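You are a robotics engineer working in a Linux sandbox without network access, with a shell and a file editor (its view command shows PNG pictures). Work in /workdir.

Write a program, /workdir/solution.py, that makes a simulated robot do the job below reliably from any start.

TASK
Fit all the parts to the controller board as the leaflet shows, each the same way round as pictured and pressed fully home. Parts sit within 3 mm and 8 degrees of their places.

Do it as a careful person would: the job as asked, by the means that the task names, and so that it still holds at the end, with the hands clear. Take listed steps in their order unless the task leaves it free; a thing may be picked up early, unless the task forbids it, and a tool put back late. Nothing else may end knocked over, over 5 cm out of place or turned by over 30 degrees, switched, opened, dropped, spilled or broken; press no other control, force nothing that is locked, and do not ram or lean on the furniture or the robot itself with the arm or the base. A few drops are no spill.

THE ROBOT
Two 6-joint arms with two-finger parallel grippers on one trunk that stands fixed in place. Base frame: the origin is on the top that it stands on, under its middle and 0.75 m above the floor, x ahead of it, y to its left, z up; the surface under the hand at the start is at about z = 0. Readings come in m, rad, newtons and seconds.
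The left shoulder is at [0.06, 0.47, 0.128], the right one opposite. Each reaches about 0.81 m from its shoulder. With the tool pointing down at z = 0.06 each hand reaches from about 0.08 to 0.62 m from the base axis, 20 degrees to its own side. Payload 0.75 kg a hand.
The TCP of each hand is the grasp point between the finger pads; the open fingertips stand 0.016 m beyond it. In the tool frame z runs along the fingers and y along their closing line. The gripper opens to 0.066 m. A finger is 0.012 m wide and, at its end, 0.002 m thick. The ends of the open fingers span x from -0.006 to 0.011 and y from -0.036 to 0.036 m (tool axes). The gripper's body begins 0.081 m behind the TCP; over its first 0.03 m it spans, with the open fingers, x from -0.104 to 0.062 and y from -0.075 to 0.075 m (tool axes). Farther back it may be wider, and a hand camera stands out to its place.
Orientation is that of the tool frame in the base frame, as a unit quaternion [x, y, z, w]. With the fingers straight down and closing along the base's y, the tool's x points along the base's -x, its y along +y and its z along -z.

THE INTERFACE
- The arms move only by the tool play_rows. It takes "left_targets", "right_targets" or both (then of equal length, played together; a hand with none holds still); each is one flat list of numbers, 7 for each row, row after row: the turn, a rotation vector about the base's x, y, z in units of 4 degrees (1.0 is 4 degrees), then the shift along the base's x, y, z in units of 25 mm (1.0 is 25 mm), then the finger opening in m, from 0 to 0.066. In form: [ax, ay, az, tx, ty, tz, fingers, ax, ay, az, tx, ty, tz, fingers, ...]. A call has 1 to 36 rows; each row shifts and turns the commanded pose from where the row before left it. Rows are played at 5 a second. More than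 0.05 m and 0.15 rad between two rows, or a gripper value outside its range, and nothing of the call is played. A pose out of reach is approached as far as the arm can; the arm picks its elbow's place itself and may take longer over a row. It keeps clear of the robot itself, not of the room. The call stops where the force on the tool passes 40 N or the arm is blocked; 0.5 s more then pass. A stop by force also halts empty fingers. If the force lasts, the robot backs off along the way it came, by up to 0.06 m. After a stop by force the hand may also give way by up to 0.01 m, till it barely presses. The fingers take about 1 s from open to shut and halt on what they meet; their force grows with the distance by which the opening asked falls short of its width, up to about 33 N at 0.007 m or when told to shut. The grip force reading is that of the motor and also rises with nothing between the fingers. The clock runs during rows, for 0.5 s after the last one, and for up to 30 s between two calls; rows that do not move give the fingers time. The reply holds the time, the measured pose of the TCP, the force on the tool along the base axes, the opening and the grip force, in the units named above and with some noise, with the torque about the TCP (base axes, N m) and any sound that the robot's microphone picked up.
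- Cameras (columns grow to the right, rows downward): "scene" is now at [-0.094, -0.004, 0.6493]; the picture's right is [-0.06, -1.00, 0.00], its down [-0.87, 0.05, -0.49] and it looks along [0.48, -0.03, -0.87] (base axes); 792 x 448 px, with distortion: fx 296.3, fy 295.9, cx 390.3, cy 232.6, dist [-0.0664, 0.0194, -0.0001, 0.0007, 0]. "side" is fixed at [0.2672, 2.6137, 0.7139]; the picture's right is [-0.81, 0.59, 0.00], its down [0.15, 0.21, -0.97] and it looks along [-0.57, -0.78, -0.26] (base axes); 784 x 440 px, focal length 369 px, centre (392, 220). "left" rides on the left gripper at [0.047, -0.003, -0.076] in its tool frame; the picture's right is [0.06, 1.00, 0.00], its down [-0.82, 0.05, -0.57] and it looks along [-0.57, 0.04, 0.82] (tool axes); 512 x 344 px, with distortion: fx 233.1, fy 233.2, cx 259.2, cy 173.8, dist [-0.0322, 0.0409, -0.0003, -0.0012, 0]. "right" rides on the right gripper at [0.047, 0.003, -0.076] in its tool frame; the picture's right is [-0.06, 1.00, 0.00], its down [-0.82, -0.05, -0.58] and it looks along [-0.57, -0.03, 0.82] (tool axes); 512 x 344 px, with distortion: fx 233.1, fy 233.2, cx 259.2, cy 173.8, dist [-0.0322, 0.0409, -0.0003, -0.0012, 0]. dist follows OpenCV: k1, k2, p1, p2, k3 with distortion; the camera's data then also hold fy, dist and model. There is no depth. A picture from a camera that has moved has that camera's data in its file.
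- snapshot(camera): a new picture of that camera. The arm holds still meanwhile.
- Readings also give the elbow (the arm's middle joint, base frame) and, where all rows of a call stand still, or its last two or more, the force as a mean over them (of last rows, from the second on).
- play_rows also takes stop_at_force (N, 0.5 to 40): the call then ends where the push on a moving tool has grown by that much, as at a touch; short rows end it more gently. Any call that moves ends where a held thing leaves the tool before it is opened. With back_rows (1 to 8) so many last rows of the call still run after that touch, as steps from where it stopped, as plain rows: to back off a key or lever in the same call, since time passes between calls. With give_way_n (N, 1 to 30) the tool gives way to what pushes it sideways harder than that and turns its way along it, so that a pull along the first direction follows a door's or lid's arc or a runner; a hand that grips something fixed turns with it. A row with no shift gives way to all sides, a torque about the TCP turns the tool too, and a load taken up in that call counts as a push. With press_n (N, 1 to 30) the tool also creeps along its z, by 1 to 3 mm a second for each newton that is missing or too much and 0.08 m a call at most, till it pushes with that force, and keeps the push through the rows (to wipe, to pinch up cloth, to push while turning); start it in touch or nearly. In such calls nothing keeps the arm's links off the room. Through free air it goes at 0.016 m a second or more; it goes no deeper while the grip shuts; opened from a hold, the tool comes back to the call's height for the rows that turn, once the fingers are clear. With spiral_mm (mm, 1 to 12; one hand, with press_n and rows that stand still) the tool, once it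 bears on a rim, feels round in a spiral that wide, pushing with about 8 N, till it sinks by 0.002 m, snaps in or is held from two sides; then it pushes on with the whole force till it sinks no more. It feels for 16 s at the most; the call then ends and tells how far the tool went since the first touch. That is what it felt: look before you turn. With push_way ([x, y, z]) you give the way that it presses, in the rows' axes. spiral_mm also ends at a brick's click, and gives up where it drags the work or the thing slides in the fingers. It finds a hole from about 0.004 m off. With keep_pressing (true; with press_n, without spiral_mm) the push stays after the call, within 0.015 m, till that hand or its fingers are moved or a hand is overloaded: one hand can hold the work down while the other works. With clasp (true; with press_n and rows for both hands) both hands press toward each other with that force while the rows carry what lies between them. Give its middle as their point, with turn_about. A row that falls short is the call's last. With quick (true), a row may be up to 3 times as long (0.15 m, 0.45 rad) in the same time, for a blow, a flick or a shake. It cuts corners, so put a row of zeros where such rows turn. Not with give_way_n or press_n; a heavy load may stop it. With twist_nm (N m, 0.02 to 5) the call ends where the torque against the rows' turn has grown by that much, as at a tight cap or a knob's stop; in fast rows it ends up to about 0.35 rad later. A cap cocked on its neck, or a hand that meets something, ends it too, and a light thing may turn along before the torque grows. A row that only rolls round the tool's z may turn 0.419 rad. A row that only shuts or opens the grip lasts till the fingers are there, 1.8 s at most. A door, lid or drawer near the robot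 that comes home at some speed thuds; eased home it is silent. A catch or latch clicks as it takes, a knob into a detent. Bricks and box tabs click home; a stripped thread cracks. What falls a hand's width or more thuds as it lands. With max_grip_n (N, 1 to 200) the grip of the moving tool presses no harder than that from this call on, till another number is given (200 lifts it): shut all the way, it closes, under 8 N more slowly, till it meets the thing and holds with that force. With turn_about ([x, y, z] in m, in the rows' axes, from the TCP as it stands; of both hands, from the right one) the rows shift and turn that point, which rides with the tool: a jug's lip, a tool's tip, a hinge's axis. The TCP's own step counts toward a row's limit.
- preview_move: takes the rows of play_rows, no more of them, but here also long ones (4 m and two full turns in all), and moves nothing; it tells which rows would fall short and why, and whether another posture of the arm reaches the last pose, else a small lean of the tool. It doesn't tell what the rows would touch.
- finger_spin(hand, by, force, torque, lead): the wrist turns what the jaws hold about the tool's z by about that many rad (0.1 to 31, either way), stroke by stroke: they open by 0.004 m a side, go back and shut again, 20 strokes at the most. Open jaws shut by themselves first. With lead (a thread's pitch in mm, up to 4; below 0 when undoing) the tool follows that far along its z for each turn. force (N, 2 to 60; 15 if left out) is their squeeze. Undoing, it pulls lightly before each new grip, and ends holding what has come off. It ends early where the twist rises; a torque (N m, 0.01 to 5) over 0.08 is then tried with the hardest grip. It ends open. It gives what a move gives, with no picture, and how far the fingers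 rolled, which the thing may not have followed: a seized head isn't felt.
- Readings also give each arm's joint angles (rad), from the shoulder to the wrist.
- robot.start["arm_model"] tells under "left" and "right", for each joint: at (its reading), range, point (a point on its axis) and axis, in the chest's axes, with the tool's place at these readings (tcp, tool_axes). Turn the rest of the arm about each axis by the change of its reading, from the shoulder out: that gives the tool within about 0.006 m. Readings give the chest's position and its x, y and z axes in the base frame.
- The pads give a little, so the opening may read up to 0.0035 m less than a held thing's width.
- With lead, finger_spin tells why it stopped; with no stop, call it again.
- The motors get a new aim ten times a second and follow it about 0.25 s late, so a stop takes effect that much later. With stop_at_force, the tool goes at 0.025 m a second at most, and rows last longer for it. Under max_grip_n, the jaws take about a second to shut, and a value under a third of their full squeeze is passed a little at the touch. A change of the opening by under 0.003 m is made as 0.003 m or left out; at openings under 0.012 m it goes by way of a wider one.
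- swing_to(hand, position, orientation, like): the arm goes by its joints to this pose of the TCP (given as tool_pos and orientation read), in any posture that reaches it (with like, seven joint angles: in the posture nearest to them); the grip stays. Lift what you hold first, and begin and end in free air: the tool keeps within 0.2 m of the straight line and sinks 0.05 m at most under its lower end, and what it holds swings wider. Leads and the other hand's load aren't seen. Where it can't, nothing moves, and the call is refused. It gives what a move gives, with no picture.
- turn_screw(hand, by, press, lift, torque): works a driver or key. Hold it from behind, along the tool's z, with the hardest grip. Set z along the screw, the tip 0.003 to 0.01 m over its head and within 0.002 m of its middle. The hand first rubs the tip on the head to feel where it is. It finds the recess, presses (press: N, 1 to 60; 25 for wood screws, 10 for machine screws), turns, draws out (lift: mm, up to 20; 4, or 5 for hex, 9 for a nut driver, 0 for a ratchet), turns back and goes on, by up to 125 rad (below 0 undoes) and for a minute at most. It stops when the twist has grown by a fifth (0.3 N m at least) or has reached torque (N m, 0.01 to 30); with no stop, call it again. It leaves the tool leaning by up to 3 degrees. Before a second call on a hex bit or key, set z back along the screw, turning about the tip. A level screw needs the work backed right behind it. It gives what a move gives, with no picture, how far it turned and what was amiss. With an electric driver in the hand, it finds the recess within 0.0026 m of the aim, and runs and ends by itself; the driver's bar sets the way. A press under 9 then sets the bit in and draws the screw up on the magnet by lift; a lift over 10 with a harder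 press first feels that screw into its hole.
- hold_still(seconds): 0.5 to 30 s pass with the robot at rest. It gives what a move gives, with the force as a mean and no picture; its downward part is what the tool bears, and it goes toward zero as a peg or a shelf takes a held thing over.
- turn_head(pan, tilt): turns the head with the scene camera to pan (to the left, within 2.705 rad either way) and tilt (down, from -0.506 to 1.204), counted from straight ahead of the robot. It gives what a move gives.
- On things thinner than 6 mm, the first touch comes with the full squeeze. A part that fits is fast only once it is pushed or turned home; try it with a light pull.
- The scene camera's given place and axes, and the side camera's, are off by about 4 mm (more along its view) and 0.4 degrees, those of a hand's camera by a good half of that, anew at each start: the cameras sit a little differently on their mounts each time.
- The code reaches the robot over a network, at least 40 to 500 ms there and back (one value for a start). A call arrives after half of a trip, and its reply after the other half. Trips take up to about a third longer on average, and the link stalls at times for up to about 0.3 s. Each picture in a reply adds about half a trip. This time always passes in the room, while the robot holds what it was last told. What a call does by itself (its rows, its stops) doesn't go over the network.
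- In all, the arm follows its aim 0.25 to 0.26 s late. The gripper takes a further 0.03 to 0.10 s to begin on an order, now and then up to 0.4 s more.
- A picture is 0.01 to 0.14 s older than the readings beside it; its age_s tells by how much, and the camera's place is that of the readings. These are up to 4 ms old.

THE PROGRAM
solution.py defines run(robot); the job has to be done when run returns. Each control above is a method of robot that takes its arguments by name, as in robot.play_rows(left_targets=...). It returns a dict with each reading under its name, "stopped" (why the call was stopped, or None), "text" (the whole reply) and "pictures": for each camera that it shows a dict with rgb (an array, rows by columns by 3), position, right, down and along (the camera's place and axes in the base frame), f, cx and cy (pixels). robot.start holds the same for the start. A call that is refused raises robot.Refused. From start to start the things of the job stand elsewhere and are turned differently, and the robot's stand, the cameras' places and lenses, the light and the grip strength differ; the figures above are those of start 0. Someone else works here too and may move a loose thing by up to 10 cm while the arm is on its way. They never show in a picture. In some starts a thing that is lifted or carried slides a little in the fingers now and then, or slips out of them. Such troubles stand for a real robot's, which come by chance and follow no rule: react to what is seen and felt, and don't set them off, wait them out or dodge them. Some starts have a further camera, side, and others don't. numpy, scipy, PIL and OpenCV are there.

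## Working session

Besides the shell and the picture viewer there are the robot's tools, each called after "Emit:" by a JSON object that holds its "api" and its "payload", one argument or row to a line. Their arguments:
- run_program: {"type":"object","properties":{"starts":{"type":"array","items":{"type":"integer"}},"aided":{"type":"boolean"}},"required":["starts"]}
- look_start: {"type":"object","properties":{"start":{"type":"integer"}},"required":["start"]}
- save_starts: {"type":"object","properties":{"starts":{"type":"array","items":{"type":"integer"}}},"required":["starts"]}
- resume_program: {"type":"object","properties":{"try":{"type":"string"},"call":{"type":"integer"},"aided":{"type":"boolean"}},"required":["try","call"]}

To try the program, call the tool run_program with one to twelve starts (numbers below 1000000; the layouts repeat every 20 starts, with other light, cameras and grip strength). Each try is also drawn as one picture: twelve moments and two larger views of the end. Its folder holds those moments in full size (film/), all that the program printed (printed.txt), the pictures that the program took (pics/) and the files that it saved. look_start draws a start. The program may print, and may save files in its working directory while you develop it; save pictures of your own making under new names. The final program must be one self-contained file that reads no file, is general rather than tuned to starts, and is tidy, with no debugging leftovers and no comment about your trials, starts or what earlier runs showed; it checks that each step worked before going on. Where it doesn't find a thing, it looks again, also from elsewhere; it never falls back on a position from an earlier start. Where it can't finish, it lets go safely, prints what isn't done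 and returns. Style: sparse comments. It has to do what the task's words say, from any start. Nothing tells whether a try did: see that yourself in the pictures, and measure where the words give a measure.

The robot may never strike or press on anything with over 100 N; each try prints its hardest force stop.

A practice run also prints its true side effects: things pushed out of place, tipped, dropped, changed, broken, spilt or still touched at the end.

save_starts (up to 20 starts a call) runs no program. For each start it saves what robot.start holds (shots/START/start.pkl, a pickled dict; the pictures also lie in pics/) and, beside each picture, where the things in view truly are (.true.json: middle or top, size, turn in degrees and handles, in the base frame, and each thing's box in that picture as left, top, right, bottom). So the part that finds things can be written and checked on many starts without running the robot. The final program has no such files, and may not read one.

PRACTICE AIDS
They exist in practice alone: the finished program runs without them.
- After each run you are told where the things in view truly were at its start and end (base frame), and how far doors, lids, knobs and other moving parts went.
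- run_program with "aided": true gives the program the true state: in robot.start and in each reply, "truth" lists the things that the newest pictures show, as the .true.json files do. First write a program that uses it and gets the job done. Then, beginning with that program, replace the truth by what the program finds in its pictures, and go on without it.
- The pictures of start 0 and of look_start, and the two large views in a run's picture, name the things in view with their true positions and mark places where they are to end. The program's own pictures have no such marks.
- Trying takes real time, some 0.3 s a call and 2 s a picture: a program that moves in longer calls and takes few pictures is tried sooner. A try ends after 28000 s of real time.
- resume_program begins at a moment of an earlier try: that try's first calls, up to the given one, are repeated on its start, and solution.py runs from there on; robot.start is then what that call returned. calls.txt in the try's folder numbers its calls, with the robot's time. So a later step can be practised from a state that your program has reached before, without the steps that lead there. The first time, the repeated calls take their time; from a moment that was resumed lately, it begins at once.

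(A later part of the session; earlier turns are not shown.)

```bash
cd /workdir; cat src/g_room.py src/h_find.py
```

```text
# ---------------------------------------------------------------- the room

def block(xs, ys, zs, spacing):
    """Points on the faces of a box."""
    axes = [np.linspace(a, b, int(abs(b - a) / spacing) + 2) for a, b in (xs, ys, zs)]
    P = np.stack(np.meshgrid(*axes), -1).reshape(-1, 3)
    return P[((P == P.min(0)) | (P == P.max(0))).sum(1) > 1]


FINGER = np.array([(x, y, TIP[2] - s) for s in (0, 3, 7, 12, 18, 26, 36, 48, 62, 76)
                   for x in np.linspace(-1.6 - 0.37 * s, 8.2 + 0.3 * s, 3 + (s > 10) + (s > 30))
                   for y in (0.1 + 0.09 * s, min(1.9 + 0.44 * s, 34))])
PALM = np.vstack([block((-23, 23), (-72, 72), (-113, -74), 16), block((30, 62), (-15, 15), (-105, -74), 16),
                  block((-106, -60), (-24, 24), (-140, -101), 17), block((-122, -121), (-24, 24), (-130, -118), 20),
                  block((-30, 30), (-36, 36), (-235, -130), 40)])
SHEET = Shape([box("silk", 0, 150, 420, 294, -3, 0), box("shadow", 0, 1.5, 420, 3, -3, 0),
               mark("grey", 128, 49.5, 100, 71, 0), mark("pcb", 128, 49.5, 91, 62, 0.04)], 5)
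SHEET_LEAN = rot(EX, 63)
TRUNK = Shape([rod("black", 0, 0, 70, 0, 700), rod("black", 0, 0, 130, 0, 40)]
              + [rod("black", x, y, 220, 0, 110) for x, y, _ in SHOULDER.values()], 100)


class Part:
    def __init__(self, name, T):
        self.name, self.shape, self.T, self.place = name, SHAPES[name], T, None
        self.known, self.handled, self.troubles, self.higher = True, False, 0, 0

    @property
    def middle(self):
        return apply(self.T, self.shape.centre)


class Room:
    """What is known to stand where."""

    def __init__(self, rig):
        self.rig, self.board, self.parts = rig, np.eye(4), []
        self.leaflet = shift(0, 125) @ SHEET_LEAN

    def bodies(self):
        return [(KIT, np.eye(4)), (BOARD, self.board)] + [(part.shape, part.T) for part in self.parts]

    def number(self, part):
        return 2 + self.parts.index(part)

    def on_board(self):
        return [1] + [self.number(part) for part in self.parts if part.place]

    def move_board(self, T):
        for part in self.parts:
            if part.place:
                part.T = T @ inv(self.board) @ part.T
        self.board = T

    def floor(self, P):
        """The height of the table, the mat or the board under points."""
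        on = np.abs(apply(inv(self.board), P)[..., :2] - (0, 0.9))
        return np.select([(on < (91, 62)).all(-1), (on < (100, 70)).all(-1),
                          (np.abs(P[..., :2] - (0, 0.9)) < (291, 106)).all(-1)], [PCB, 13.3, MAT], 0.0)

    def levels(self, spot):
        """The heights at which a part near a spot may rest."""
        found = set(self.floor(spot + 9 * FACES))
        if any(norm(spot[:2] - holder[1:]) < 22 for holder in HOLDERS):
            found |= {MAT + 4, RIM}
        return found | {PCB + 9} if PCB in found else found


class Obstacles:
    """The room as boxes, to tell how freely a hand stands among them."""

    def __init__(self, room, but=None):
        self.room, stand = room, room.rig.stand
        boxes = [(shift(0, 0, -50), (2000, 2000, 50)), (shift(0, 0.9), (290, 105, MAT))]
        boxes += [(T @ shift(*mid), half) for shape, T in room.bodies()[:2] for mid, half in zip(shape.mid, shape.half)
                  if half[2] > 0.7 and half[0] < 200]
        boxes += [(part.T @ shift(*part.shape.centre), part.shape.size / 2) for part in room.parts if part is not but]
        boxes += [(room.leaflet @ shift(0, 148, -50), (215, 150, 52)),
                  (shift(600), (205, 250, 90)), (shift(-600), (210, 250, 25)),
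                  (stand, (30, 30, 700)), (stand, (60, 60, 40))]
        boxes += [(stand @ shift(*at[:2]), (105, 105, 90)) for at in SHOULDER.values()]
        backs = np.array([inv(T) for T, _ in boxes], np.float32)
        self.R, self.t = backs[:, :3, :3].transpose(1, 0, 2).reshape(-1, 3), backs[:, :3, 3].T.reshape(-1, 1)
        self.half = np.array([half for _, half in boxes], np.float32).T.reshape(-1, 1)

    def distances(self, P):
        out = (np.abs(self.R @ P.T.astype(np.float32) + self.t) - self.half).reshape(3, -1, len(P))
        return np.sqrt((np.maximum(out, 0) ** 2).sum(0))

    def leeway(self, T, opening, side, q, load=None, spare=0):
        """The least gap to the room, as a share of the gap that each bit of the arm ought to keep."""
        fingers = np.vstack(both_fingers(FINGER, opening))
        P = apply(T, np.vstack([fingers, PALM] + ([] if load is None else [load])))
        wrist = apply(T, -LINKS[5])
        elbow = apply(self.room.rig.stand, SHOULDER[side] + turn(EZ * q[0]) @ turn(EY * q[1]) @ LINKS[1])
        gaps = self.distances(np.vstack([P, wrist + np.arange(0, 1.1, 0.25)[:, None] * (elbow - wrist)]))
        gaps[:2, :len(fingers)] += 3 * (fingers[:, 2] > 5)
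        gaps = gaps.min(0)
        wanted = np.r_[2.5 + 0.08 * (TIP[2] - fingers[:, 2]), np.full(len(P) - len(fingers), 12)] + spare
        return min((gaps[:-5] / wanted).min(), (gaps[-5:].min() - 45) / 20)


# ---------------------------------------------------------------- planning

HOLDS = {  # for a grip along the part's x and along its y: its middle and its width
    "processor": (((0, 0, 2.9), 44), ((0, 0, 3.2), 18.4)), "driver": (((0, 0, 4.5), 20.2), ((1, 0, 11), 12.8)),
    "relay": (((0, 0, 12), 19.9), ((0, 0, 12), 15.5)), "red fuse": (((0, 0, 7), 19), ((0, 0, 9.3), 4)),
    "blue fuse": (((0, 0, 7), 19), ((0, 0, 9.3), 4)), "terminal": (((0, 0, 8), 21.1), ((0, 0, 8), 13.5)),
    "power": (((0, 0, 8), 11), ((0, 0, 8), 13.5)), "knob": (((0, 0, 9), 17), ((0, 0, 9), 17))}
SLANTS = [s * a for a in (20, 42, 48, 66, 90, 114, 132, 138, 160) for s in (-1, 1)] + [0, 180]
SLOPES = {("processor", 2): 13.7, ("processor", 3): 13.7, ("driver", 0): 3, ("driver", 1): 30.7,
          ("driver", 2): 4.8, ("driver", 3): 4.8}
UPRIGHT, OVERTURNED = 5, 4
LOW_PARTS = ("processor", "red fuse", "blue fuse")


class Grasp:
    """A way to hold a part: the fingers close along one of its axes and slant about that axis.

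    Where room is short they open with less slack or take the part higher up.
    """

    def __init__(self, name, axis, sign, slant, slack=10, rise=0):
        shape = SHAPES[name]
        self.middle, self.width = HOLDS[name][axis] if axis < 2 else (shape.centre, shape.size[2])
        self.axis, self.sign, self.key = axis, sign, (axis, sign, slant, slack, rise)
        y, z = sign * np.eye(3)[axis], -turn(np.eye(3)[axis] * slant * DEG) @ (EZ if axis < 2 else EY)
        self.tool = pose(np.c_[np.cross(y, z), y, z], self.middle + (2 - rise) * z) @ shift(*-TIP)
        self.rights_it = "fuse" in name and axis == 1
        self.opening = self.width + slack + 2.5 * (name == "driver" and axis == 1) + 6 * self.rights_it
        self.least_height = 0.3 if "fuse" in name else 2.0
        self.straight = axis < 2 and slant == 0 and rise == 0 and not ("fuse" in name and axis == 0)
        self.drawback = 0.07 * (10 - slack) + 0.12 * rise + 0.6 * (axis == 2)

    def holds(self, width):
        return -3.5 < width - self.width < 3

    def at(self, T, room):
        """The tool's pose for a part at T, raised where the fingertips would meet the floor."""
        if self.rights_it and T[2, 2] > 0.8:
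            T = T @ rot(EX, -np.arctan2(T[2, 1], T[2, 2]) / DEG)
        tool = T @ self.tool
        tips = apply(tool, np.vstack(both_fingers(FINGER[:6], self.opening)))
        return lifted(tool, max(0, (room.floor(tips) + self.least_height - tips[:, 2]).max()))


def resting(name, face):
    """The pose of a part that lies on one of its faces, with its middle over the origin."""
    axis, angle = [(EY, 90), (EY, -90), (EX, -90), (EX, 90), (EX, 180), (EX, 0)][face]
    R = rot(axis, angle + np.sign(angle) * SLOPES.get((name, face), 0))
    x, y, _ = apply(R, SHAPES[name].centre)
    return shift(-x, -y, -apply(R, SHAPES[name].corners)[..., 2].min()) @ R


def face_down(T):
    return int((FACES @ T[2, :3]).argmin())


def joint_leeway(q):
    return min(((HIGHEST - q) / 0.3).min(), ((q - LOWEST) / 0.3).min(), (q[4] - 0.25) / 0.4,
               (q[2] - 0.42) / 0.3, (2.3 - abs(q[3])) / 0.4)


def effort(hand, T, opening, obstacles, spare=0):
    """How unwelcome a pose of the tool is."""
    slant = np.arccos(np.clip(-T[2, 2], -1, 1)) / DEG
    q = hand.rough_angles(T) if slant < 58 and abs(T[2, 1]) < 0.6 else None
    joints = -1 if q is None else joint_leeway(q)
    room = -1 if joints < 0.3 else obstacles.leeway(T, opening, hand.side, q, None, spare)
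    if room < 0.2:
        return np.inf
    stretch = 0.25 * max(0, 1.6 - q[2]) ** 2 + 0.5 * max(0, q[2] - 2.2) ** 2
    across = max(0, np.sign(SHOULDER[hand.side][1]) * T[0, 3] - 100) / 400
    return 0.15 * (slant / 50) ** 2 + 1.5 * max(0, 1 - joints) ** 2 + 3 * max(0, 1 - room) ** 2 + stretch + across


def free_spots(room, obstacles):
    """Bare bits of table between the robot and the mat."""
    spots = np.array([(room.rig.stand[0, 3] + x, -152, 0) for x in (-170, -75, 0, 75, 170)])
    gaps = obstacles.distances(spots + 8 * EZ)[2:].min(0)
    return spots[gaps >= min(32, gaps.max())]


def stopovers(room, obstacles, name, faces):
    """Poses in which a part may be left to be taken anew."""
    faces = {2, 3} if "fuse" in name else faces
    poses = [shift(*spot) @ rot(EZ, yaw) @ resting(name, face)
             for spot in free_spots(room, obstacles) for yaw in range(0, 360, 30) for face in faces]
    if "fuse" in name:  # it can't stand by itself, but it can in a terminal's empty holder
        poses += [shift(x, y, RIM) @ rot(EZ, yaw) for kind, x, y in HOLDERS if kind == "terminal"
                  and obstacles.distances(np.array([(x, y, RIM + 9)]))[2:].min() > 9 for yaw in (0, 180)]
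    return poses


class Plan:
    """The next grasp of a part and where it is to go: into its place, or to a stopover."""

    def __init__(self, room, hands, part, place, shunned=()):
        name, obstacles = part.name, Obstacles(room, part)

        def efforts(T, ways, only=lambda grasp: True):
            return np.array([effort(hand, grasp.at(T, room), grasp.opening, obstacles) + grasp.drawback
                             if only(grasp) and T[2, :3] @ grasp.tool[:3, 2] < -0.5 else np.inf for hand, grasp in ways])

        def all_ways(axes, *room_savers):
            return [(hand, Grasp(name, axis, sign, slant, *room_savers))
                    for hand in hands for axis in axes for sign in (-1, 1) for slant in SLANTS]

        ways = all_ways((0, 1))
        if efforts(part.T, ways).min() > 0.4 or shunned:
            axes, rises = (0, 1) + (2,) * (name != "processor"), (0,) + (4,) * (name not in LOW_PARTS)
            more = all_ways(axes[2:]) + [way for slack, rise in [(5, 0)] + [(s, r) for s in (5, 10) for r in rises[1:]]
                                         for way in all_ways(axes, slack, rise)]
            costs = efforts(part.T, more)
            ways += [more[k] for k in np.argsort(costs)[:40] if costs[k] < np.inf]
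        first = efforts(part.T, ways) + [1.5 * shunned.count((hand.side, grasp.key)) for hand, grasp in ways]
        goal = room.board @ seat(place)
        left = efforts(goal, ways, lambda grasp: grasp.straight)
        left += [0.3 * (name in ("processor", "driver") and grasp.axis == 1) for _, grasp in ways]
        goals = [None] * len(ways)
        if (first + left).min() > 1.2:
            faces = {face_down(part.T), UPRIGHT} | ({2, 3, OVERTURNED} if part.T[2, 2] < -0.3 else set())
            stops = stopovers(room, obstacles, name, faces)
            table = np.array([efforts(T, ways) for T in stops] + [np.full(len(ways), np.inf)])
            for _ in range(4):
                through = table + 1 + (table + left).min(1, keepdims=True)
                for k in np.flatnonzero(through.min(0) < left - 1e-9):
                    left[k], goals[k] = through[:, k].min(), stops[through[:, k].argmin()]
        k = (first + left).argmin()
        self.cost, (self.hand, self.grasp), self.stopover = (first + left)[k], ways[k], goals[k]


# ---------------------------------------------------------------- finding the parts

def fit_part(room, part, views, T, prior, reaches, about=None, but=None):
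    """Fit a part from the pose T on; the prior is about its middle unless another frame is given."""
    frame = pose(t=apply(T, part.shape.centre)) if about is None else about
    bodies = room.bodies()
    number = room.number(but or part) if (but or part) in room.parts else len(bodies)

    def fit_from(start, reaches):
        bodies[number:number + 1] = [(part.shape, start)]
        fit = Fit(views, bodies, [number], frame, prior, reaches, most=300)
        fit.T = fit.T @ inv(frame) @ start
        return fit

    fit = fit_from(T, reaches)
    if part.name == "terminal" and 0.2 < fit.quality < 0.6:  # its poles are alike, so the fit may be one pole off
        other = max((fit_from(fit.T @ shift(x), (3, 2, 2)) for x in (-5.08, 5.08)), key=lambda other: other.support)
        return other if other.support > 1.2 * fit.support else fit
    return fit


def laid_flat(room, name, T):
    """The nearest pose in which the part rests on a level floor."""
    middle, rest = apply(T, SHAPES[name].centre), resting(name, face_down(T))
    M = T[:3, :3] @ rest[:3, :3].T
    yaw = np.arctan2(M[1, 0] - M[0, 1], M[0, 0] + M[1, 1]) / DEG
    return shift(*middle[:2], room.floor(middle)) @ rot(EZ, yaw) @ rest


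def refine(room, part, views, reaches=(10, 7, 5, 3, 2), but=None):
    """Fit a loose part freely, then as lying flat if that suits the pictures as well."""
    fit = fit_part(room, part, views, part.T, stiffness(np.array([4, 4, 10]), np.array([5, 5, 1.5])), reaches, but=but)
    flat = laid_flat(room, part.name, fit.T)
    off = gap(flat @ shift(*part.shape.centre), fit.T @ shift(*part.shape.centre))
    if norm(off[:3]) < 9 * DEG and abs(off[5]) < 3:
        lying = fit_part(room, part, views, flat, stiffness(np.array([0.2, 0.2, 5]), np.array([3, 3, 0.3])), (4, 3, 2, 2), but=but)
        if lying.support > 0.85 * fit.support:
            lying.level = True
            return lying
    fit.level = False
    return fit


TONE = np.array([[1, 1, 1], [1.5, 0, -1.5], [-1, 2, -1]], np.float32).T / 3  # brightness and two hues
NOMINAL = np.log(PALETTE + 12) @ TONE
LOW, HIGH = (pick(0.8 * NOMINAL, 1.15 * NOMINAL) + np.float32(s * 0.015) for pick, s in ((np.minimum, -1), (np.maximum, 1)))
LOW[:, 0], HIGH[:, 0] = NOMINAL[:, 0] - 0.5, NOMINAL[:, 0] + 0.3
MAIN_COLOUR = {"processor": "navy", "relay": "orange", "driver": "red", "red fuse": "red", "blue fuse": "blue",
               "terminal": "green", "knob": "black", "power": "grey"}
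LYING = dict(processor=(2, 3, 4, 5), driver=range(6), knob=(0, 4, 5))
OUTLINES = {name: Shape(shape.solids[(shape.half.prod(1) > 1.5) & (shape.material != MATERIAL["maroon"])], 9)
            for name, shape in SHAPES.items()}


def tones(view, room, uv):
    """Brightness and hues at pixels, as they would be under the palette's light."""
    if not hasattr(view, "light"):
        grid = np.mgrid[6:view.w:12, 6:view.h:12].reshape(2, -1).T.astype(float)
        hits, P = Hits(view, room.bodies(), grid), view.ground(grid, 0)
        plain = view.shows(grid) & (hits.body >= 0) & (hits.material < 2) & (np.abs(P[:, :2] + (0, 40)) < (390, 165)).all(1)
        light = np.log(view.sample(grid) + 12) @ TONE - NOMINAL[hits.material]
        view.light = np.median(light[plain], 0) if plain.any() else np.zeros(3, np.float32)
    return np.log(view.sample(uv) + 12) @ TONE - view.light


class Patch:
    """A view drawn onto a level grid, with how much better a material explains each cell than the known room."""

    def __init__(self, view, room, but, middle, half, cell, unknown=0.6):
        X, Y = np.meshgrid(*(np.arange(-round(h / cell), round(h / cell) + 1) * cell for h in half))
        self.P = middle + np.stack([X, Y, 0 * X], -1)
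        local = apply(inv(view.T), self.P)
        self.view, self.uv = view, view.pixel(local)
        self.tone = tones(view, room, self.uv)
        self.noise = np.float32((0.12, 0.012, 0.012)) + np.exp(-self.tone[..., :1]) * np.float32((0, 2, 2))
        bodies = [body for body in room.bodies() if but is None or body[1] is not but.T]
        self.hits = h = Hits(view, bodies + [(SHEET, room.leaflet), (TRUNK, room.rig.stand)], self.uv)
        known = (h.body < len(bodies)) & (np.abs(view.ground(self.uv, 0)[..., 0]) < 405)
        self.shown = view.shows(self.uv) & (local[..., 2] > 20)
        near = np.ones((2 * round(1.7 / cell) + 1,) * 2)
        low, high = cv2.erode(self.lowest(h.material, h.up), near), cv2.dilate(HIGH[h.material], near)
        self.odd = np.where(known, self.misfit(low, high), np.float32(unknown))
        self.gains = {}

    @staticmethod
    def lowest(material, up):
        return LOW[material] - np.multiply.outer(1 - up.clip(0), np.float32((0.9, 0, 0)))

    def misfit(self, low, high):
        out = np.sum((np.maximum(0, np.maximum(low - self.tone, self.tone - high)) / self.noise) ** 2, -1)
        return out / (out + 6)

    def unlike(self, material):
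        return self.misfit(self.lowest(material, np.float32(0.3)), HIGH[material])

    def gain(self, material):
        if material not in self.gains:
            self.gains[material] = (self.shown * (self.odd - 0.7 * self.unlike(material))).astype(np.float32)
        return self.gains[material]

    def scores(self, shape, T, rim):
        """The gain from a body at each shift by up to rim cells."""
        h = Hits(self.view, [(shape, T)], self.uv[rim:-rim, rim:-rim])
        return sum(cv2.matchTemplate(self.gain(m), ((h.material == m) & (h.body == 0)).astype(np.float32), cv2.TM_CCORR)
                   for m in set(shape.material))

    def score(self, shape, T):
        """The gain from a body just there, and the number of cells that it covers."""
        h = Hits(self.view, [(shape, T)], self.uv)
        covered = (h.depth < self.hits.depth + 2) & (h.body == 0) & self.shown
        misfit = self.misfit(self.lowest(h.material, h.up), HIGH[h.material])
        return np.array([np.sum(covered * (self.odd - 0.7 * misfit)), covered.sum()])


def clear_views(views, spot, most):
    """The views that show a spot largest."""
    around = spot + 9 * FACES
    size = [view.shows(view.project(around)).mean() ** 3 * unit(view.T[:3, 3] - spot)[2] / norm(view.T[:3, 3] - spot) ** 2
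            * (apply(inv(view.T), spot)[2] > 30) for view in views]
    return [views[k] for k in np.argsort(size)[::-1][:most] if size[k] > 0.2 * max(size)]


def identify(room, names, spot, views, but=None):
    """Which of the named parts lies near a spot, and how. but is that part, if the room already holds it."""
    rim, half = (18, 52) if "processor" in names else (12, 36)
    patches = [Patch(view, room, but, np.r_[spot[:2], room.floor(spot) + 7], (half, half), 1.0) for view in views]
    guesses = []
    for name in names:
        for face in LYING.get(name, (0, 3, 4, 5)):
            rest, options = resting(name, face), []
            for level in room.levels(spot):
                for yaw in range(0, 360, 360 if name == "knob" and face else 15):
                    T = shift(*spot[:2], level) @ rot(EZ, yaw) @ rest
                    _, top, _, at = cv2.minMaxLoc(sum(patch.scores(OUTLINES[name], T, rim) for patch in patches))
                    options.append((top, name, yaw, shift(*np.array(at) - rim) @ T))
            for _ in range(2):
                if options:
                    best = max(options, key=lambda option: option[0])
                    guesses.append(best)
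                    options = [option for option in options if abs(wrap(option[2] - best[2])) > 60]
    guesses.sort(key=lambda guess: -guess[0])
    starts = [(name, T) for top, name, _, T in guesses[:4] if top >= min(0.7 * guesses[0][0], guesses[0][0])]
    starts += [(but.name, but.T)] if but else []

    def rated(name, T):
        fit = refine(room, Part(name, T), views, (6, 5, 4, 3, 2), but)
        gain, area = sum(patch.score(SHAPES[name], fit.T) for patch in patches)
        fit.name, fit.share, fit.merit = name, gain / (area + 20), gain * (0.3 + fit.quality)
        fit.convincing = fit.quality > 0.3 and fit.share > 0.3
        return fit

    best = max((rated(*start) for start in starts), key=lambda fit: fit.merit)
    if best.quality < 0.42 and best.share > 0.12:  # it may lean on something
        for name, T in starts:
            middle = apply(T, SHAPES[name].centre)
            for axis in FACES[:4]:
                fit = rated(name, shift(*middle) @ rot(rot(EZ, heading(T[:3, np.abs(T[2, :3]).argmin()]))[:3, :3] @ axis, 17)
                            @ shift(*-middle) @ T)
                best = fit if fit.merit > 1.05 * best.merit else best
    return best


def roughness(room, part, view, side):
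    """How uneven a plug's front (-1) or back (1) looks, or None if it doesn't show. The screws are on the front."""
    wide = part.shape.high[0] - 1.6
    x, z = np.mgrid[-wide:wide:0.5, 4:12.2:0.5].reshape(2, -1)
    P = apply(part.T, np.c_[x, 0 * x + side * 6.8, z])
    uv = view.project(P)
    seen = view.shows(uv) & (Hits(view, room.bodies(), uv).body == room.number(part))
    if side * part.T[:3, 1] @ unit(view.T[:3, 3] - P[0]) < 0.3 or seen.mean() < 0.6:
        return None
    tone, trend = np.log(view.sample(uv[seen]) + 12), np.c_[np.ones_like(x), x, z, x * x, z * z][seen]
    return float(np.std(tone - trend @ np.linalg.lstsq(trend, tone, rcond=None)[0]))


STROKES = {"0": [(4, 0), (1, 2), (1, 8), (4, 10), (6, 10), (9, 8), (9, 2), (6, 0), (4, 0)],
           "1": [(1, 8), (5, 10), (5, 0), (1, 0), (9, 0)],
           "2": [(1, 8), (3, 10), (7, 10), (9, 8), (8, 6), (1, 0), (9, 0)],
           "5": [(8, 10), (2, 10), (1, 5), (6, 6), (9, 4), (8, 1), (5, 0), (1, 1)],
           "V": [(0, 10), (5, 0), (10, 10)]}
LABELS = {  # the letters on a part's top, their places and size, and how their ink differs from the ground
    "relay": ("12V", (-5, -1.6, 4.5), (3.1, 4), -EX), "red fuse": ("10", (-1.3, 1.3), (2.1, 2.9), EY),
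    "blue fuse": ("15", (-1.3, 1.3), (2.1, 2.9), EX)}


def read_label(part, view):
    """How well the lettering on a part matches as it is thought to stand, and turned half round."""
    letters, xs, size, ink = LABELS[part.name]
    half = np.array([xs[-1] + size[0] / 2 + 0.8, size[1] / 2 + 0.6])
    drawn = np.zeros(np.rint(40 * half[::-1]).astype(int), np.float32)
    for letter, x in zip(letters, xs):
        line = (np.array(STROKES[letter]) / 10 - 0.5) * size + (x, 0) + half
        cv2.polylines(drawn, [np.rint(20 * line).astype(np.int32)], False, 1, 17)
    drawn = cv2.GaussianBlur(drawn, (0, 0), 5)[::4, ::4]
    X, Y = np.meshgrid(*(np.arange(-h, h, 0.2) for h in half + (2, 1.5)))
    P = apply(part.T, np.stack([X, Y, 0 * X + part.shape.high[2]], -1))
    if part.T[:3, 2] @ unit(view.T[:3, 3] - P[0, 0]) < 0.4:
        return 0, 0
    seen = (np.log(view.sample(view.project(P)) + 12) @ ink).astype(np.float32)
    return [cv2.matchTemplate(image.copy(), drawn, cv2.TM_CCOEFF_NORMED).max() for image in (seen, seen[::-1, ::-1])]


def seems_reversed(room, part, view):
    """Whether a picture shows a part turned half round from how it is thought to stand."""
    if part.name in LABELS:
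        thought, turned = read_label(part, view)
        log('  label', float(thought), float(turned))  # dev
        return turned > max(0.75, thought + 0.08)
    if part.name in ("processor", "driver"):
        thought, turned = (fit_part(room, part, [view], part.T @ rot(EZ, yaw), stiffness(1, 1), (4, 3, 2, 2)).support
                           for yaw in (0, 180))
        log('  ways', thought, turned)  # dev
        return turned > 1.2 * thought
    return False


def candidates(room, views, colour, most):
    """Spots where the views have something of a colour that the known room doesn't explain."""
    cell, found = 3.0, []
    total, seen = 0, 0.3
    for view in views:
        key = [part.T.tobytes() for part in room.parts]
        if getattr(view, "known", None) != key:
            view.known, view.patch = key, Patch(view, room, None, np.array([0, -30, 13.0]), (402, 231), cell, 0)
        patch = view.patch
        sight = view.T[:3, 3] - patch.P
        weight = patch.shown * (200 * unit(sight)[..., 2] / np.linalg.norm(sight, axis=-1)) ** 3
        total, seen = total + weight * patch.odd * (1 - patch.unlike(MATERIAL[colour])), seen + weight
    votes = cv2.GaussianBlur(total / seen, (0, 0), 4 / cell) * np.where(room.floor(patch.P) > MAT, 0.25, 1)
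    while len(found) < most and votes.max() > 0.03:
        found.append(patch.P.reshape(-1, 3)[votes.argmax()])
        votes[np.linalg.norm(patch.P - found[-1], axis=-1) < 17] = 0
    return found


def find_leaflet(room, views):
    """The leaflet's pose, by its dark pictures of the board and the blank paper round them."""
    dark = [(a, b) for a in (90, 115, 141, 166) for b in (25, 50, 74)]
    dark += [(-72, 58), (-55, 73), (-45, 48), (-20, 40), (-20, 66), (10, 33), (0, 55), (-170, 228), (-135, 225)]
    blank = [(a, b) for a in (58, 195) for b in (15, 45, 75)]
    blank += [(100, 5), (155, 5), (100, 97), (155, 97), (-88, 22), (-50, 15), (-88, 88), (20, 90), (-150, 262)]
    sign = np.r_[np.ones(len(dark)), -np.ones(len(blank))]
    spots = np.c_[dark + blank, 0 * sign]
    feet = np.mgrid[-220:221:8, 100:251:7, 0:1].reshape(3, -1).T
    turns = [rot(EZ, yaw) @ SHEET_LEAN for yaw in range(-21, 22, 3)]
    P = np.array([feet[:, None] + apply(T, spots) for T in turns]).reshape(-1, len(spots), 3)
    total, seen = 0, 0.5
    for view in views:
        r, g, b = np.log(view.rgb + 10).transpose(2, 0, 1)
        green = cv2.GaussianBlur((4 * (g - np.maximum(r, b))).clip(0, 1), (0, 0), 2.5)
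        uv = view.project(P).astype(np.float32)
        shown = view.shows(uv)
        total, seen = total + shown * view.sample(uv, green), seen + shown
    k = ((total / seen) @ sign).argmax()
    T = shift(*feet[k % len(feet)]) @ turns[k // len(feet)]
    bodies = room.bodies() + [(SHEET, T)]
    fit = Fit(clear_views(views, apply(T, (128, 50, 0)), 5), bodies, [len(bodies) - 1], T,
              stiffness(np.array([0.1, 0.1, 3]), np.array([8, 8, 0.2])), (9, 7, 5, 3, 2), most=250)
    return fit.T if fit.quality > 0.3 else T
```

```bash
cd /workdir; cat src/i_seat.py; sed -n 1,260p src/j_job.py
```

```text
# ---------------------------------------------------------------- seating a part

class Seating:
    """Feels a held part into its socket and presses it home.

    The arm scatters by about as much as the socket allows, so the part is set down lightly again
    and again, each time where the opening is likeliest to be, till it sinks.
    """
    SPOTS = np.mgrid[-3:3.01:0.1, -3:3.01:0.1].reshape(2, -1).T

    def __init__(self, job, hand, load, place):
        self.job, self.hand, self.load, self.place = job, hand, load, place
        self.depth, self.foot = DEPTH[load.part.name], shift(z=load.part.shape.low[2])
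        self.bias, hand.heard = np.zeros(6), ""

    @property
    def mouth(self):
        return lifted(self.job.room.board @ seat(self.place), self.depth)

    def offset(self):
        """Where the part's foot is, counted from the socket's mouth."""
        return gap(self.hand.tool @ self.load.G @ self.foot, self.mouth @ self.foot)[3:]

    def peck(self, aim, beyond, gain):
        hand = self.hand
        q = hand.angles(shift(*aim) @ self.mouth @ inv(self.load.G))
        if q is None:
            raise Trouble("out of reach")
        hand.peck(q + self.bias, beyond)
        self.load.check()
        at = self.offset()
        if at[2] > -0.5 or gain > 0.5:
            self.bias -= gain * (hand.q - q) * (1, 0, 1, 1, 1, 1)
        log('    peck', np.array(aim, float), '->', at, 'F %.0f' % hand.force[2])  # dev
        return at

    def take_bearings(self):
        """Rest the part on the rim, which tells its height, and measure the rest in a picture."""
        job, hand, load = self.job, self.hand, self.load
        aside = 2.4 * unit(hand.tool[:2, 1])
        aside *= np.sign(aside @ (self.mouth[:3, 3] - apply(job.rig.stand, SHOULDER[hand.side]))[:2])
        self.peck(aside, -4, 1)
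        self.peck(aside, 6, 0.6)
        view = job.look(hand, load)
        job.find_board(view)
        was = self.offset()  # dev
        T = lifted(hand.tool @ load.G, -self.offset()[2])
        prior = stiffness(np.array([0.4, 1.5, 0.5]), np.array([1.5, 0.4, 1.5]), hand.tool[:3, :3])
        fit = fit_part(job.room, load.part, [view], T, prior + stiffness(90, np.array([99, 99, 0.1])), (4, 3, 2, 2),
                       pose(t=(T @ self.foot)[:3, 3]))
        load.G = inv(hand.tool) @ fit.T
        log('    touch', fit.quality, 'was', was, 'now', self.offset(), vs_truth(load.part, fit.T), 'board', (gap(job.room.board, np.eye(4)) * S6)[2:5])  # dev
        show(tag('touch'), view, job.room, load.part, fit.T)  # dev
        if fit.quality < 0.2:
            raise Trouble("has shifted in the fingers")

    def press(self):
        """Push harder and harder as long as the part is in the opening; tells if it went home."""
        hand = self.hand
        for force, least in ((10, 0.7), (14, 1.3), (18, 1.7), (22, 1.7), (26, 1.7), (30, 1.7), (34, 1.7)):
            hand.lean_on((hand.tool @ self.load.G)[:3, 3], force)
            sunk, aside = -self.offset()[2], norm(self.offset()[:2])
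            log('      press', force, self.offset(), hand.force.round(0))  # dev
            if "snap" in hand.heard or sunk < least:
                return "snap" in hand.heard
            if hand.stopped or sunk > self.depth + 2 or aside > 2:
                break
        raise Trouble("doesn't latch")

    def run(self):
        spots = self.SPOTS
        for spread in (0.45, 0.6, 0.8):
            self.take_bearings()
            far = np.sum(spots ** 2, 1) / spread ** 2
            odds = np.exp(-far / 2) + 0.03 * np.exp(-far / 12)
            for _ in range(11):
                chance = cv2.GaussianBlur(odds.reshape(61, 61), (0, 0), 6)
                at = self.peck(spots[chance.argmax()], 6, 0.4)
                if "snap" in self.hand.heard or (at[2] < -0.3 and self.press()):
                    return
                odds *= 1 - 0.9 * np.exp(-np.sum(((spots - at[:2]) / (0.55, 0.7)) ** 4, 1))
        raise Trouble("won't go in")


# ---------------------------------------------------------------- the job

SURVEY = [  # fingertips, yaw and lean for the right hand; the left one mirrors them
    ((40, -10, 190), 0, -15), ((50, 30, 120), 35, -12), ((70, 65, 130), -5, -15), ((60, -30, 110), -50, 10),
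    ((30, -120, 90), 15, 25), ((150, -60, 110), -20, -20), ((170, 60, 120), 0, -15), ((280, 70, 120), -15, -12),
    ((290, -20, 120), 10, -20), ((260, -110, 100), 45, 5), ((200, -30, 100), -70, 15)]
NEAR_SURVEY = [((130, -170, 110), 90, -5), ((290, -150, 110), 90, -5), ((170, -170, 120), -90, 10),
               ((-70, -195, 120), 90, -5)]


class Load:
    """A part in a hand; G is its pose in the tool's frame."""

    def __init__(self, hand, part, grasp):
        self.hand, self.part, self.grasp = hand, part, grasp
        G = inv(hand.tool) @ part.T
        middle, squared = apply(G, grasp.middle), pose(turn(np.cross(grasp.sign * G[:3, grasp.axis], EY)))
        self.G = shift(middle[0], 0, middle[2]) @ squared @ shift(*-middle) @ G

    def check(self):
        self.part.T = self.hand.tool @ self.G
        if not self.grasp.holds(self.hand.width):
            raise Trouble("isn't held as it should be")


class Job:
    def __init__(self, robot):
        self.rig = Rig()
        self.room = Room(self.rig)
        self.hands = [Hand(robot, self.rig, side) for side in SHOULDER]
        self.active, self.load, self.sweeps = None, None, 0

    # ------------------------------------------------------------ getting about

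    def raised(self, hand, T, height):
        """Joint angles for T lifted till the fingertips are that high, shifted and straightened as far as need be."""
        tip = apply(T, TIP)
        rise, inward = height - tip[2], unit((apply(self.rig.stand, SHOULDER[hand.side]) - tip) * (1, 1, 0))
        if rise <= 0:
            return hand.angles(T)
        plumb = np.cross(T[:3, 2], -EZ)
        for straighten, share in ((0, 0.1), (0, 0.4), (0.3, 0.1), (0, 1.0), (0.6, 0.1), (0.6, 0.6), (1, 0), (1, 1.0)):
            q = hand.angles(pose(turn(straighten * plumb) @ T[:3, :3], tip + rise * (EZ + share * inward)) @ shift(*-TIP))
            if q is not None and joint_leeway(q) > 0.2:
                return q
        return None

    def route(self, hand, T, opening, load=None, least=0.15):
        """Joint angles that lead up, across and down to a pose, by way of the board's middle if need be; or None."""
        goal, obstacles, routes = hand.angles(T), Obstacles(self.room, load and load.part), [(least, None)]
        if goal is None:
            return None
        corners = load and apply(load.G, load.part.shape.centre + load.part.shape.size / 2 * CORNERS)

        def leeway(qs, spare):
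            return min((obstacles.leeway(hand.pose_at(q), opening, hand.side, q, corners, spare) for q in qs), default=1)

        for via_x in (None, 0, -90, 90):
            for height in (0, 65, 90, 120, 160, 210):
                a, b = self.raised(hand, hand.tool, height), self.raised(hand, T, height)
                if a is None or b is None:
                    continue
                via = None if via_x is None else hand.angles(hand_pose((via_x, -10, max(height, 110)), 0, 0))
                way = [a, b] if via is None else [a, np.r_[via[:5], (a[5] + b[5]) / 2], b]
                across = [a] + [q for start, end in zip(way, way[1:]) for q in between(hand.side, start, end)]
                ends = between(hand.side, hand.q, a)[:-1] + between(hand.side, b, goal)[:-1]
                stops = [q for q in way if min(np.abs(q - hand.q).max(), np.abs(q - goal).max()) > 0.01]
                routes.append((min(leeway(across, 8), 2 * leeway(ends, 0), 1), stops + [goal]))
                if routes[-1][0] == 1:
                    break
            free, stops = max(routes, key=lambda route: route[0])
            if free > 0.6:
                break
        if free < 0.6 or via_x is not None: log('    route', hand.side, 'free', float(free), via_x, 'q', goal)  # dev
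        return stops

    def travel(self, hand, T, opening=None, load=None):
        if self.active not in (None, hand):
            self.park(self.active)
        self.active = hand
        stops = self.route(hand, T, max(hand.width, opening or 0), load)
        if not stops:
            if not load:
                self.park(hand)
            raise Trouble("no free way")
        hand.go(*stops, ease=False, opening=opening)
        if hand.stopped:
            raise Trouble(hand.stopped)

    def park(self, hand):
        T = self.rig.stand @ shift(215, 0.72 * SHOULDER[hand.side][1], 170) @ rot(EY, 180)
        stops = self.route(hand, T, hand.width, least=-np.inf) if self.sweeps else None
        hand.go(*stops or [hand.angles(T)], ease=False)
        if hand.stopped:
            raise Trouble(hand.stopped)
        self.active = None

    def lift(self, hand, dz):
        q = self.raised(hand, hand.tool, apply(hand.tool, TIP)[2] + dz)
        hand.go(hand.near(lifted(hand.tool, 8)), *([] if q is None else [q]), ease=False)

    # ------------------------------------------------------------ looking

    def look(self, hand, load=None):
        if load:
            load.check()
        return hand.look(self.room.bodies(), [0] + self.room.on_board())

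    def find_board(self, view):
        """The board can slide on the mat, so it is placed anew in each picture that matters."""
        room, prior = self.room, stiffness(np.array([0.05, 0.05, 2]), np.array([3, 3, 0.1]))
        fit = Fit([view], room.bodies(), room.on_board(), room.board, prior, (4, 3, 2, 2))
        edges = Edges(view, room.bodies(), room.on_board(), most=400) if fit.quality < 0.42 else None
        if edges and edges.count > 40:
            uv = view.project(edges.P).mean(0)
            slid = shift(*view.ground(uv + best_shift(edges, 24), PCB) - view.ground(uv, PCB))
            bodies = [(shape, slid @ T if k in room.on_board() else T) for k, (shape, T) in enumerate(room.bodies())]
            far = Fit([view], bodies, room.on_board(), slid @ room.board, prior, (9, 7, 5, 4, 3, 2, 2))
            fit = far if far.support > 1.2 * fit.support else fit
            log('    board search', fit.quality, far.quality, gap(fit.T, room.board) * S6)  # dev
        if fit.quality > 0.3 and fit.support > 25:
            room.move_board(shift(*fit.T[:2, 3]) @ rot(EZ, heading(fit.T[:3, 0])))

    def sweep(self):
        """Pictures of the whole table from both hands, each time from other poses. They also teach the arms' errors."""
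        views, vary = [], (0, 1, -1)[self.sweeps % 3]
        self.park(self.active or self.hands[0])
        for hand, s in zip(self.hands[::-1], (1, -1)):
            self.active = hand
            for (x, y, z), yaw, lean in SURVEY + NEAR_SURVEY * (self.sweeps > 0):
                T = hand_pose((s * (x + 20 * vary), y - 15 * abs(vary), z), s * (yaw + 15 * vary), lean)
                stops = self.route(hand, T, 66, least=0.5) if self.sweeps else [hand.angles(T)]
                if stops and stops[0] is not None:
                    hand.go(*stops, ease=False, opening=66)
                    views.append(self.look(hand))
            if s == 1:
                self.park(hand)
        self.sweeps += 1
        return [view for view in views if view.located or len(self.rig.sightings) > 30]

    def peer(self, spot, views, part=None, side=None):
        """A close picture of a spot, from the given side or else from another one than the views so far."""
        obstacles, options = Obstacles(self.room, part), []
        taken = [unit((view.T[:3, 3] - spot) * (1, 1, 0)) for view in views]
        for hand in self.hands:
            for yaw in range(-180, 180, 30):
                for lean, away, worse in ((25, 42, 0), (8, 48, 0.25), (25, 70, 0.3), (0, 85, 0.6)):
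                    T = hand_pose(spot, yaw, lean) @ shift(z=-away)
                    sight = apply(T, hand.mount[:3, 3]) - spot
                    alike = [unit(sight * (1, 1, 0)) @ way for way in taken]
                    cost = sum(0.8 * max(0, a) ** 2 + 0.1 * a * a for a in alike) if side is None else -3 * unit(sight) @ side
                    cost += worse + 0.3 * (hand is not self.active) + 0.03 * norm(gap(T, hand.tool)[:3])
                    cost += 1.0 * (obstacles.distances(spot + np.arange(6, 90, 3)[:, None] * unit(sight))[2:].min() < 2)
                    options.append((cost + effort(hand, T, 66, obstacles, 8), hand, T))
        cost, hand, T = min(options, key=lambda option: option[0])
        if cost == np.inf:
            raise Trouble("can't be seen")
        self.travel(hand, T, 66)
        return self.look(hand)

    def examine(self, names, spot, views, part=None):
        """The fit of one of the named parts at a spot, or None. Close pictures are added to views as needed."""
        for count in (2, 3, 4):
            while len(views) < count:
                views.append(self.peer(spot, views, part))
            fit = identify(self.room, names, spot, views[count > 2:], part)
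            log('  examine', names, spot, count, fit.name, 'q', fit.quality, 'share', float(fit.share), 'face', face_down(fit.T), vs_truth(Part(fit.name, fit.T), fit.T))  # dev
            show(tag('exam'), views[-1], self.room, part or Part(fit.name, fit.T), fit.T)  # dev
            if fit.convincing:
                return fit
            if fit.share < 0.1:
                break
            spot = apply(fit.T, SHAPES[fit.name].centre)
        return None

    def missing(self):
        names = [place[0] for place in PLACES]
        for part in self.room.parts:
            names.remove(part.name)
        return names

    def hunt(self, colour, views, patience):
        """Examine whatever has a colour in the views, as long as a part of that colour is missing."""
        tried = []
        while patience:
            names = sorted({name for name in self.missing() if MAIN_COLOUR[name] == colour})
            spots = [spot for spot in (candidates(self.room, views, colour, 8) if names else [])
                     if all(norm(spot - other) > 12 for other in tried)]
            if not spots:
                break
            tried.append(spots[0])
            close = []
            try:
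                fit = self.examine(names, spots[0], close)
            except Trouble:
                fit = None
            if fit:
                self.room.parts.append(Part(fit.name, fit.T))
            else:
                views, patience = views + close, patience - 1

    def search(self):
        room, views = self.room, self.sweep()
        if len(views) < 6:
            return
        room.leaflet = find_leaflet(room, views)
        for view in clear_views(views, room.board[:3, 3], 2):
            self.find_board(view)
        for colour in dict.fromkeys(MAIN_COLOUR.values()):
            self.hunt(colour, views, 4)

    def inspect(self, part, views=()):
        """Measure a loose part anew; if it has gone, look for it round about."""
        views = list(views)
        fit = self.examine([part.name], part.middle, views, part)
        if not fit:
            self.room.parts.remove(part)
            self.hunt(MAIN_COLOUR[part.name], views, 2)
            raise Trouble("has gone")
        alike = [fit.T] + [fit.T @ rot(EZ, 180)] * (part.name not in ("processor", "driver"))
        part.T, part.known = min(alike, key=lambda T: norm(gap(T, part.T)[:3])), True

    def find_screws(self, part):
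        """Tell a standing plug's front from its back."""
        views = [self.peer(part.middle, [], part, side * part.T[:3, 1]) for side in (-1, 1)]
        found = {-1: [], 1: []}
        for view in views:
            fit = fit_part(self.room, part, [view], part.T, stiffness(1, np.array([1.5, 1.5, 0.5])), (5, 3, 2, 2))
            if fit.quality < 0.25:
                raise Trouble("isn't where it was")
            part.T = fit.T
            for side in found:
                found[side].append(roughness(self.room, part, view, side))
        front, back = (max([r for r in found[side] if r is not None], default=0.065) for side in (-1, 1))
        log('  screws %.3f %.3f' % (front, back), vs_truth(part, part.T))  # dev
        for view in views: show(tag('screw%d' % views.index(view)), view, self.room, part, part.T, 70)  # dev
        if back > front:
            part.T = part.T @ rot(EZ, 180)

    # ------------------------------------------------------------ handling

    def grasp(self, hand, part, grasp):
        room = self.room
        self.travel(hand, lifted(grasp.at(part.T, room), 30), grasp.opening)
        view = self.look(hand)
        fit = fit_part(room, part, [view], part.T, stiffness(np.array([0.7, 0.7, 2]), np.array([2, 2, 0.3])), (6, 4, 3, 2, 2))
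        log('  seen', fit.quality, 'kit', view.fit.quality, 'moved', apply(fit.T, part.shape.centre) - part.middle, vs_truth(part, fit.T))  # dev
        show(tag('pick'), view, room, part, fit.T)  # dev
        if fit.quality < 0.25:
            raise Trouble("isn't where it was")
        part.T = fit.T
        if seems_reversed(room, part, view):
            part.T = part.T @ rot(EZ, 180)
            raise Trouble("stands the other way round")
        T = lifted(grasp.at(part.T, room), part.higher)
        hand.reach(lifted(T, 13), 1.5, 3, 2)
        hand.reach(T, 1.2, 0.9 if part.name == "processor" else 1.3, 1.5, tries=4)
        if hand.stopped or norm(hand.miss(T)[3:]) > 3.5:
            raise Trouble("the fingers can't get at it")
        hand.grip(0)
```

```bash
cd /workdir; sed -n 261,480p src/j_job.py
```

```text
        log('  gripped', float(hand.width), 'of', float(grasp.width), 'miss', hand.miss(T) * S6)  # dev
        if not grasp.holds(hand.width):  # the fingers have passed over it, or met what it stands in
            part.higher = np.clip(part.higher + 1.2 * np.sign(hand.width - grasp.width), -2.4, 2.4)
            raise Trouble("was missed by the fingers")
        self.load, part.handled, part.higher = Load(hand, part, grasp), True, 0

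    def comes_free(self):
        """Try a gripped part with a light pull. If it is wedged in a holder, lever its outer end up and let go."""
        hand, part, T = self.load.hand, self.load.part, self.load.hand.tool
        outward = min((part.middle - (x, y, RIM) for _, x, y in HOLDERS), key=norm)
        if norm(outward) > 22:
            return True
        hand.go(hand.near(lifted(T, 8)))
        log('  pull', hand.miss(T)[3:], hand.force, outward)  # dev
        if hand.miss(T)[5] > 3.5:
            return True
        hand.go(hand.near(T))
        obstacles, way = Obstacles(self.room, part), np.sign(T[:3, 0] @ np.cross(outward, EZ))
        for angle in (12, 24, 36):
            tilted = T @ shift(*TIP) @ rot(EX, way * angle) @ shift(*-TIP)
            if hand.stopped or obstacles.leeway(lifted(tilted, 6), hand.width, hand.side, hand.q) < 0.6:
                break
            hand.go(hand.near(tilted))
            log('  lever', angle, hand.miss(T) * S6, hand.force, float(hand.width))  # dev
        part.known = False
        self.let_go()
        return False

    def look_at_load(self):
        """Take a picture and measure in it how the part sits in the fingers."""
        load = self.load
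        view = self.look(load.hand, load)
        tool = load.hand.tool
        tip = tool @ shift(*TIP)

        def fit_from(swing, degrees, millimetres, reaches):
            prior = stiffness(np.array(degrees), np.array(millimetres), tool[:3, :3])
            return fit_part(self.room, load.part, [view], tip @ rot(EY, swing) @ inv(tip) @ tool @ load.G, prior, reaches, tip)

        fit = steady = fit_from(0, (0.3, 0.3, 0.4), (0.5, 0.3, 0.4), (3, 2, 2))
        for swing in (0, 20, -20, 40, -40):
            if swing == 0 or fit.quality < 0.35:
                slid = fit_from(swing, (1, 10, 1), (4, 0.4, 4), (12, 9, 6, 4, 3, 2, 2))
                fit = slid if slid.support > max(1.3 * steady.support, fit.support) else fit
        log('  in hand', steady.quality, 'SLID' if fit is not steady else '', fit.quality, gap(inv(tool) @ fit.T, load.G) * S6, vs_truth(load.part, fit.T))  # dev
        show(tag('hand'), view, self.room, load.part, fit.T)  # dev
        load.G = inv(tool) @ fit.T
        load.check()
        return view

    def let_go(self):
        load, self.load = self.load, None
        load.hand.grip(load.grasp.opening)
        self.lift(load.hand, 38)
        return self.look(load.hand)

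    def put_down(self, goal):
        room, load, hand, part = self.room, self.load, self.load.hand, self.load.part
        self.travel(hand, lifted(goal, 25) @ inv(load.G), load=load)
        self.look_at_load()
        if effort(hand, lifted(goal, 5) @ inv(load.G), hand.width, Obstacles(room, part)) == np.inf:
            raise Trouble("has shifted in the fingers")
        in_holder = goal[2, 3] == RIM
        hand.reach(lifted(goal, 9) @ inv(load.G), 1.2 if in_holder else 4, 3, 2)
        hand.reach(lifted(goal, -1.2) @ inv(load.G), 4, 1.7, 2)
        part.T, part.known = laid_flat(room, part.name, hand.tool @ load.G), False
        view = self.let_go()
        ways = [part.T] + [part.T @ rot(EZ, 180)] * (part.name == "processor")
        fit = max((refine(room, Part(part.name, T), [view], but=part) for T in ways), key=lambda fit: fit.support)
        log('  put', fit.quality, fit.level, 'moved', gap(fit.T, part.T) * S6, vs_truth(part, fit.T))  # dev
        show(tag('put'), view, room, part, fit.T)  # dev
        if fit.quality > 0.42 and fit.level and not in_holder:
            part.T, part.known = fit.T, True
        else:
            self.inspect(part, [view])

    def insert(self, place):
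        room, load, hand, part = self.room, self.load, self.load.hand, self.load.part
        goal, depth = room.board @ seat(place), DEPTH[part.name]
        self.travel(hand, lifted(goal, depth + 22) @ inv(load.G), load=load)
        hand.go(hand.near(lifted(goal, depth + 8) @ inv(load.G)))
        self.find_board(self.look_at_load())
        tip = inv(load.G) @ shift(*TIP)
        aside = (inv(tip) @ shift(*load.grasp.middle))[0, 3]
        if tip[2, 2] > -np.cos(8 * DEG) or abs(aside) > 4.5 or tip[2, 3] < -0.8:
            raise Trouble("has shifted in the fingers")
        checkpoint(self, place=place)  # dev
        Seating(self, hand, load, place).run()
        self.leave_seated(place)

    def press_home(self, place):
        """Press a part that already stands in its socket; once latched it must not be pulled at."""
        hand, part = self.load.hand, self.load.part
        hand.heard = ""
        for force in (12, 18, 24, 30):
            if "snap" not in hand.heard:
                hand.lean_on(apply(hand.tool, TIP), force)
        self.leave_seated(place)

    def leave_seated(self, place):
        room, hand, part = self.room, self.load.hand, self.load.part
        snapped = "snap" in hand.heard
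        hand.lean_on(apply(hand.tool, TIP), 0)
        part.T = room.board @ seat(place)
        view = self.let_go()
        self.find_board(view)
        part.T = room.board @ seat(place)
        fit = fit_part(room, part, [view], part.T, stiffness(2, np.array([0.5, 0.5, 1])), (5, 4, 3, 2, 2))
        log('  DONE', part.name, snapped, fit.quality, gap(fit.T, part.T) * S6, vs_truth(part, part.T))  # dev
        show(tag('done'), view, room, part, fit.T)  # dev
        if not snapped or fit.quality < 0.25:
            self.inspect(part, [view])
            if not self.in_socket(part, place, 2.5 if snapped else 1.5):
                raise Trouble("isn't home")
        part.T, part.place = room.board @ seat(place), place

    def in_socket(self, part, place, height):
        M = inv(self.room.board @ seat(place)) @ part.T
        return M[2, 2] > 0.985 and (M[0, 0] > 0.985 or part.name == "knob") and norm(M[:2, 3]) < 2 and M[2, 3] < height

    # ------------------------------------------------------------ the whole job

    def recover(self):
        """Get the hand clear and empty after a trouble."""
        hand = self.active
        if hand is None:
            return
        if self.load and hand.width < 1.5:
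            self.load = None
        load = self.load
        if not load:
            hand.grip(min(66, max(hand.opening, hand.width + 6)))
        if apply(hand.tool, TIP)[2] < 65:
            self.lift(hand, 35)
        if load:
            load.grasp.width, load.grasp.opening = hand.width, min(66, hand.width + 12)
            self.look_at_load()
            obstacles, shape = Obstacles(self.room, load.part), load.part.shape
            stops = [(0.4 * (face_down(T) != UPRIGHT), T) for T in stopovers(self.room, obstacles, load.part.name, range(6))]
            for spot in free_spots(self.room, obstacles):  # failing all else, just as it hangs
                T = hand_pose(spot, 0, 0) @ load.G
                stops.append((3, lifted(T, max(0, -apply(T, shape.corners)[..., 2].min()) + 1)))
            costs = [worse + effort(hand, lifted(T, 2) @ inv(load.G), load.grasp.opening, obstacles) for worse, T in stops]
            best = [stops[k][1] for k in np.argsort(costs)[:12]]
            self.put_down(next((T for T in best if self.route(hand, lifted(T, 25) @ inv(load.G), hand.width, load)), best[0]))

    def step(self, place, shunned):
        """Bring a part one grasp nearer to its place."""
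        room, name = self.room, place[0]
        if not any(part.name == name and not part.place for part in room.parts):
            self.search()
        loose = [part for part in room.parts if part.name == name and not part.place]
        if not loose:
            raise Trouble("isn't to be found")
        part = min(loose, key=lambda p: 400 * p.troubles - 1000 * p.handled + norm(p.middle[:2] - place[1:]))
        plan = None
        try:
            if not part.known:
                self.inspect(part)
            if name in ("terminal", "power") and face_down(part.T) == UPRIGHT:
                self.find_screws(part)
            checkpoint(self, place=place)  # dev
            plan = Plan(room, self.hands, part, place, shunned)
            log('PLAN', place, part.middle, 'face', face_down(part.T), 'cost', float(plan.cost), plan.hand.side, plan.grasp.key, None if plan.stopover is None else plan.stopover[:3, 3], 'call', ROBOT.n)  # dev
            if plan.cost == np.inf:
                raise Trouble("can't be grasped")
            self.grasp(plan.hand, part, plan.grasp)
            if plan.grasp.straight and self.in_socket(part, place, DEPTH[name] - 1):
                return self.press_home(place)
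            if not self.comes_free():
                return
            self.lift(plan.hand, 30)
            self.load.check()
            if plan.stopover is None:
                self.insert(place)
            else:
                self.put_down(plan.stopover)
        except Trouble:
            part.known = False
            part.troubles += 1
            if plan and not self.load:
                shunned.append((plan.hand.side, plan.grasp.key))
            raise

    def fit_all(self):
        """Fit the parts in the leaflet's order and say what is left undone."""
        patience, shaken = 24, False
        for place in PLACES:
            shunned, troubles = [], ["not begun"]
            for _ in range(20):
                if self.fitted(place) or len(troubles) > 8 or not patience:
                    break
                try:
                    if shaken:
                        self.recover()
                    shaken = False
                    self.step(place, shunned)
                except Trouble as trouble:
                    log('TROUBLE', str(trouble)[:90], 'call', ROBOT.n)  # dev
                    troubles.append(trouble)
                    patience, shaken = patience - 1, True
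            print(f"{place[0]} at {place[1:]}:", "fitted" if self.fitted(place) else f"NOT fitted ({troubles[-1]})")

    def fitted(self, place):
        return any(part.place == place for part in self.room.parts)

    def finish(self):
        """Put down what is still held and draw the hand back."""
        for _ in range(3):
            try:
                if self.load:
                    self.recover()
                if self.active:
                    self.park(self.active)
                return
            except Trouble as trouble:
                print("while drawing back:", trouble)
                self.lift(self.active, 40)
```

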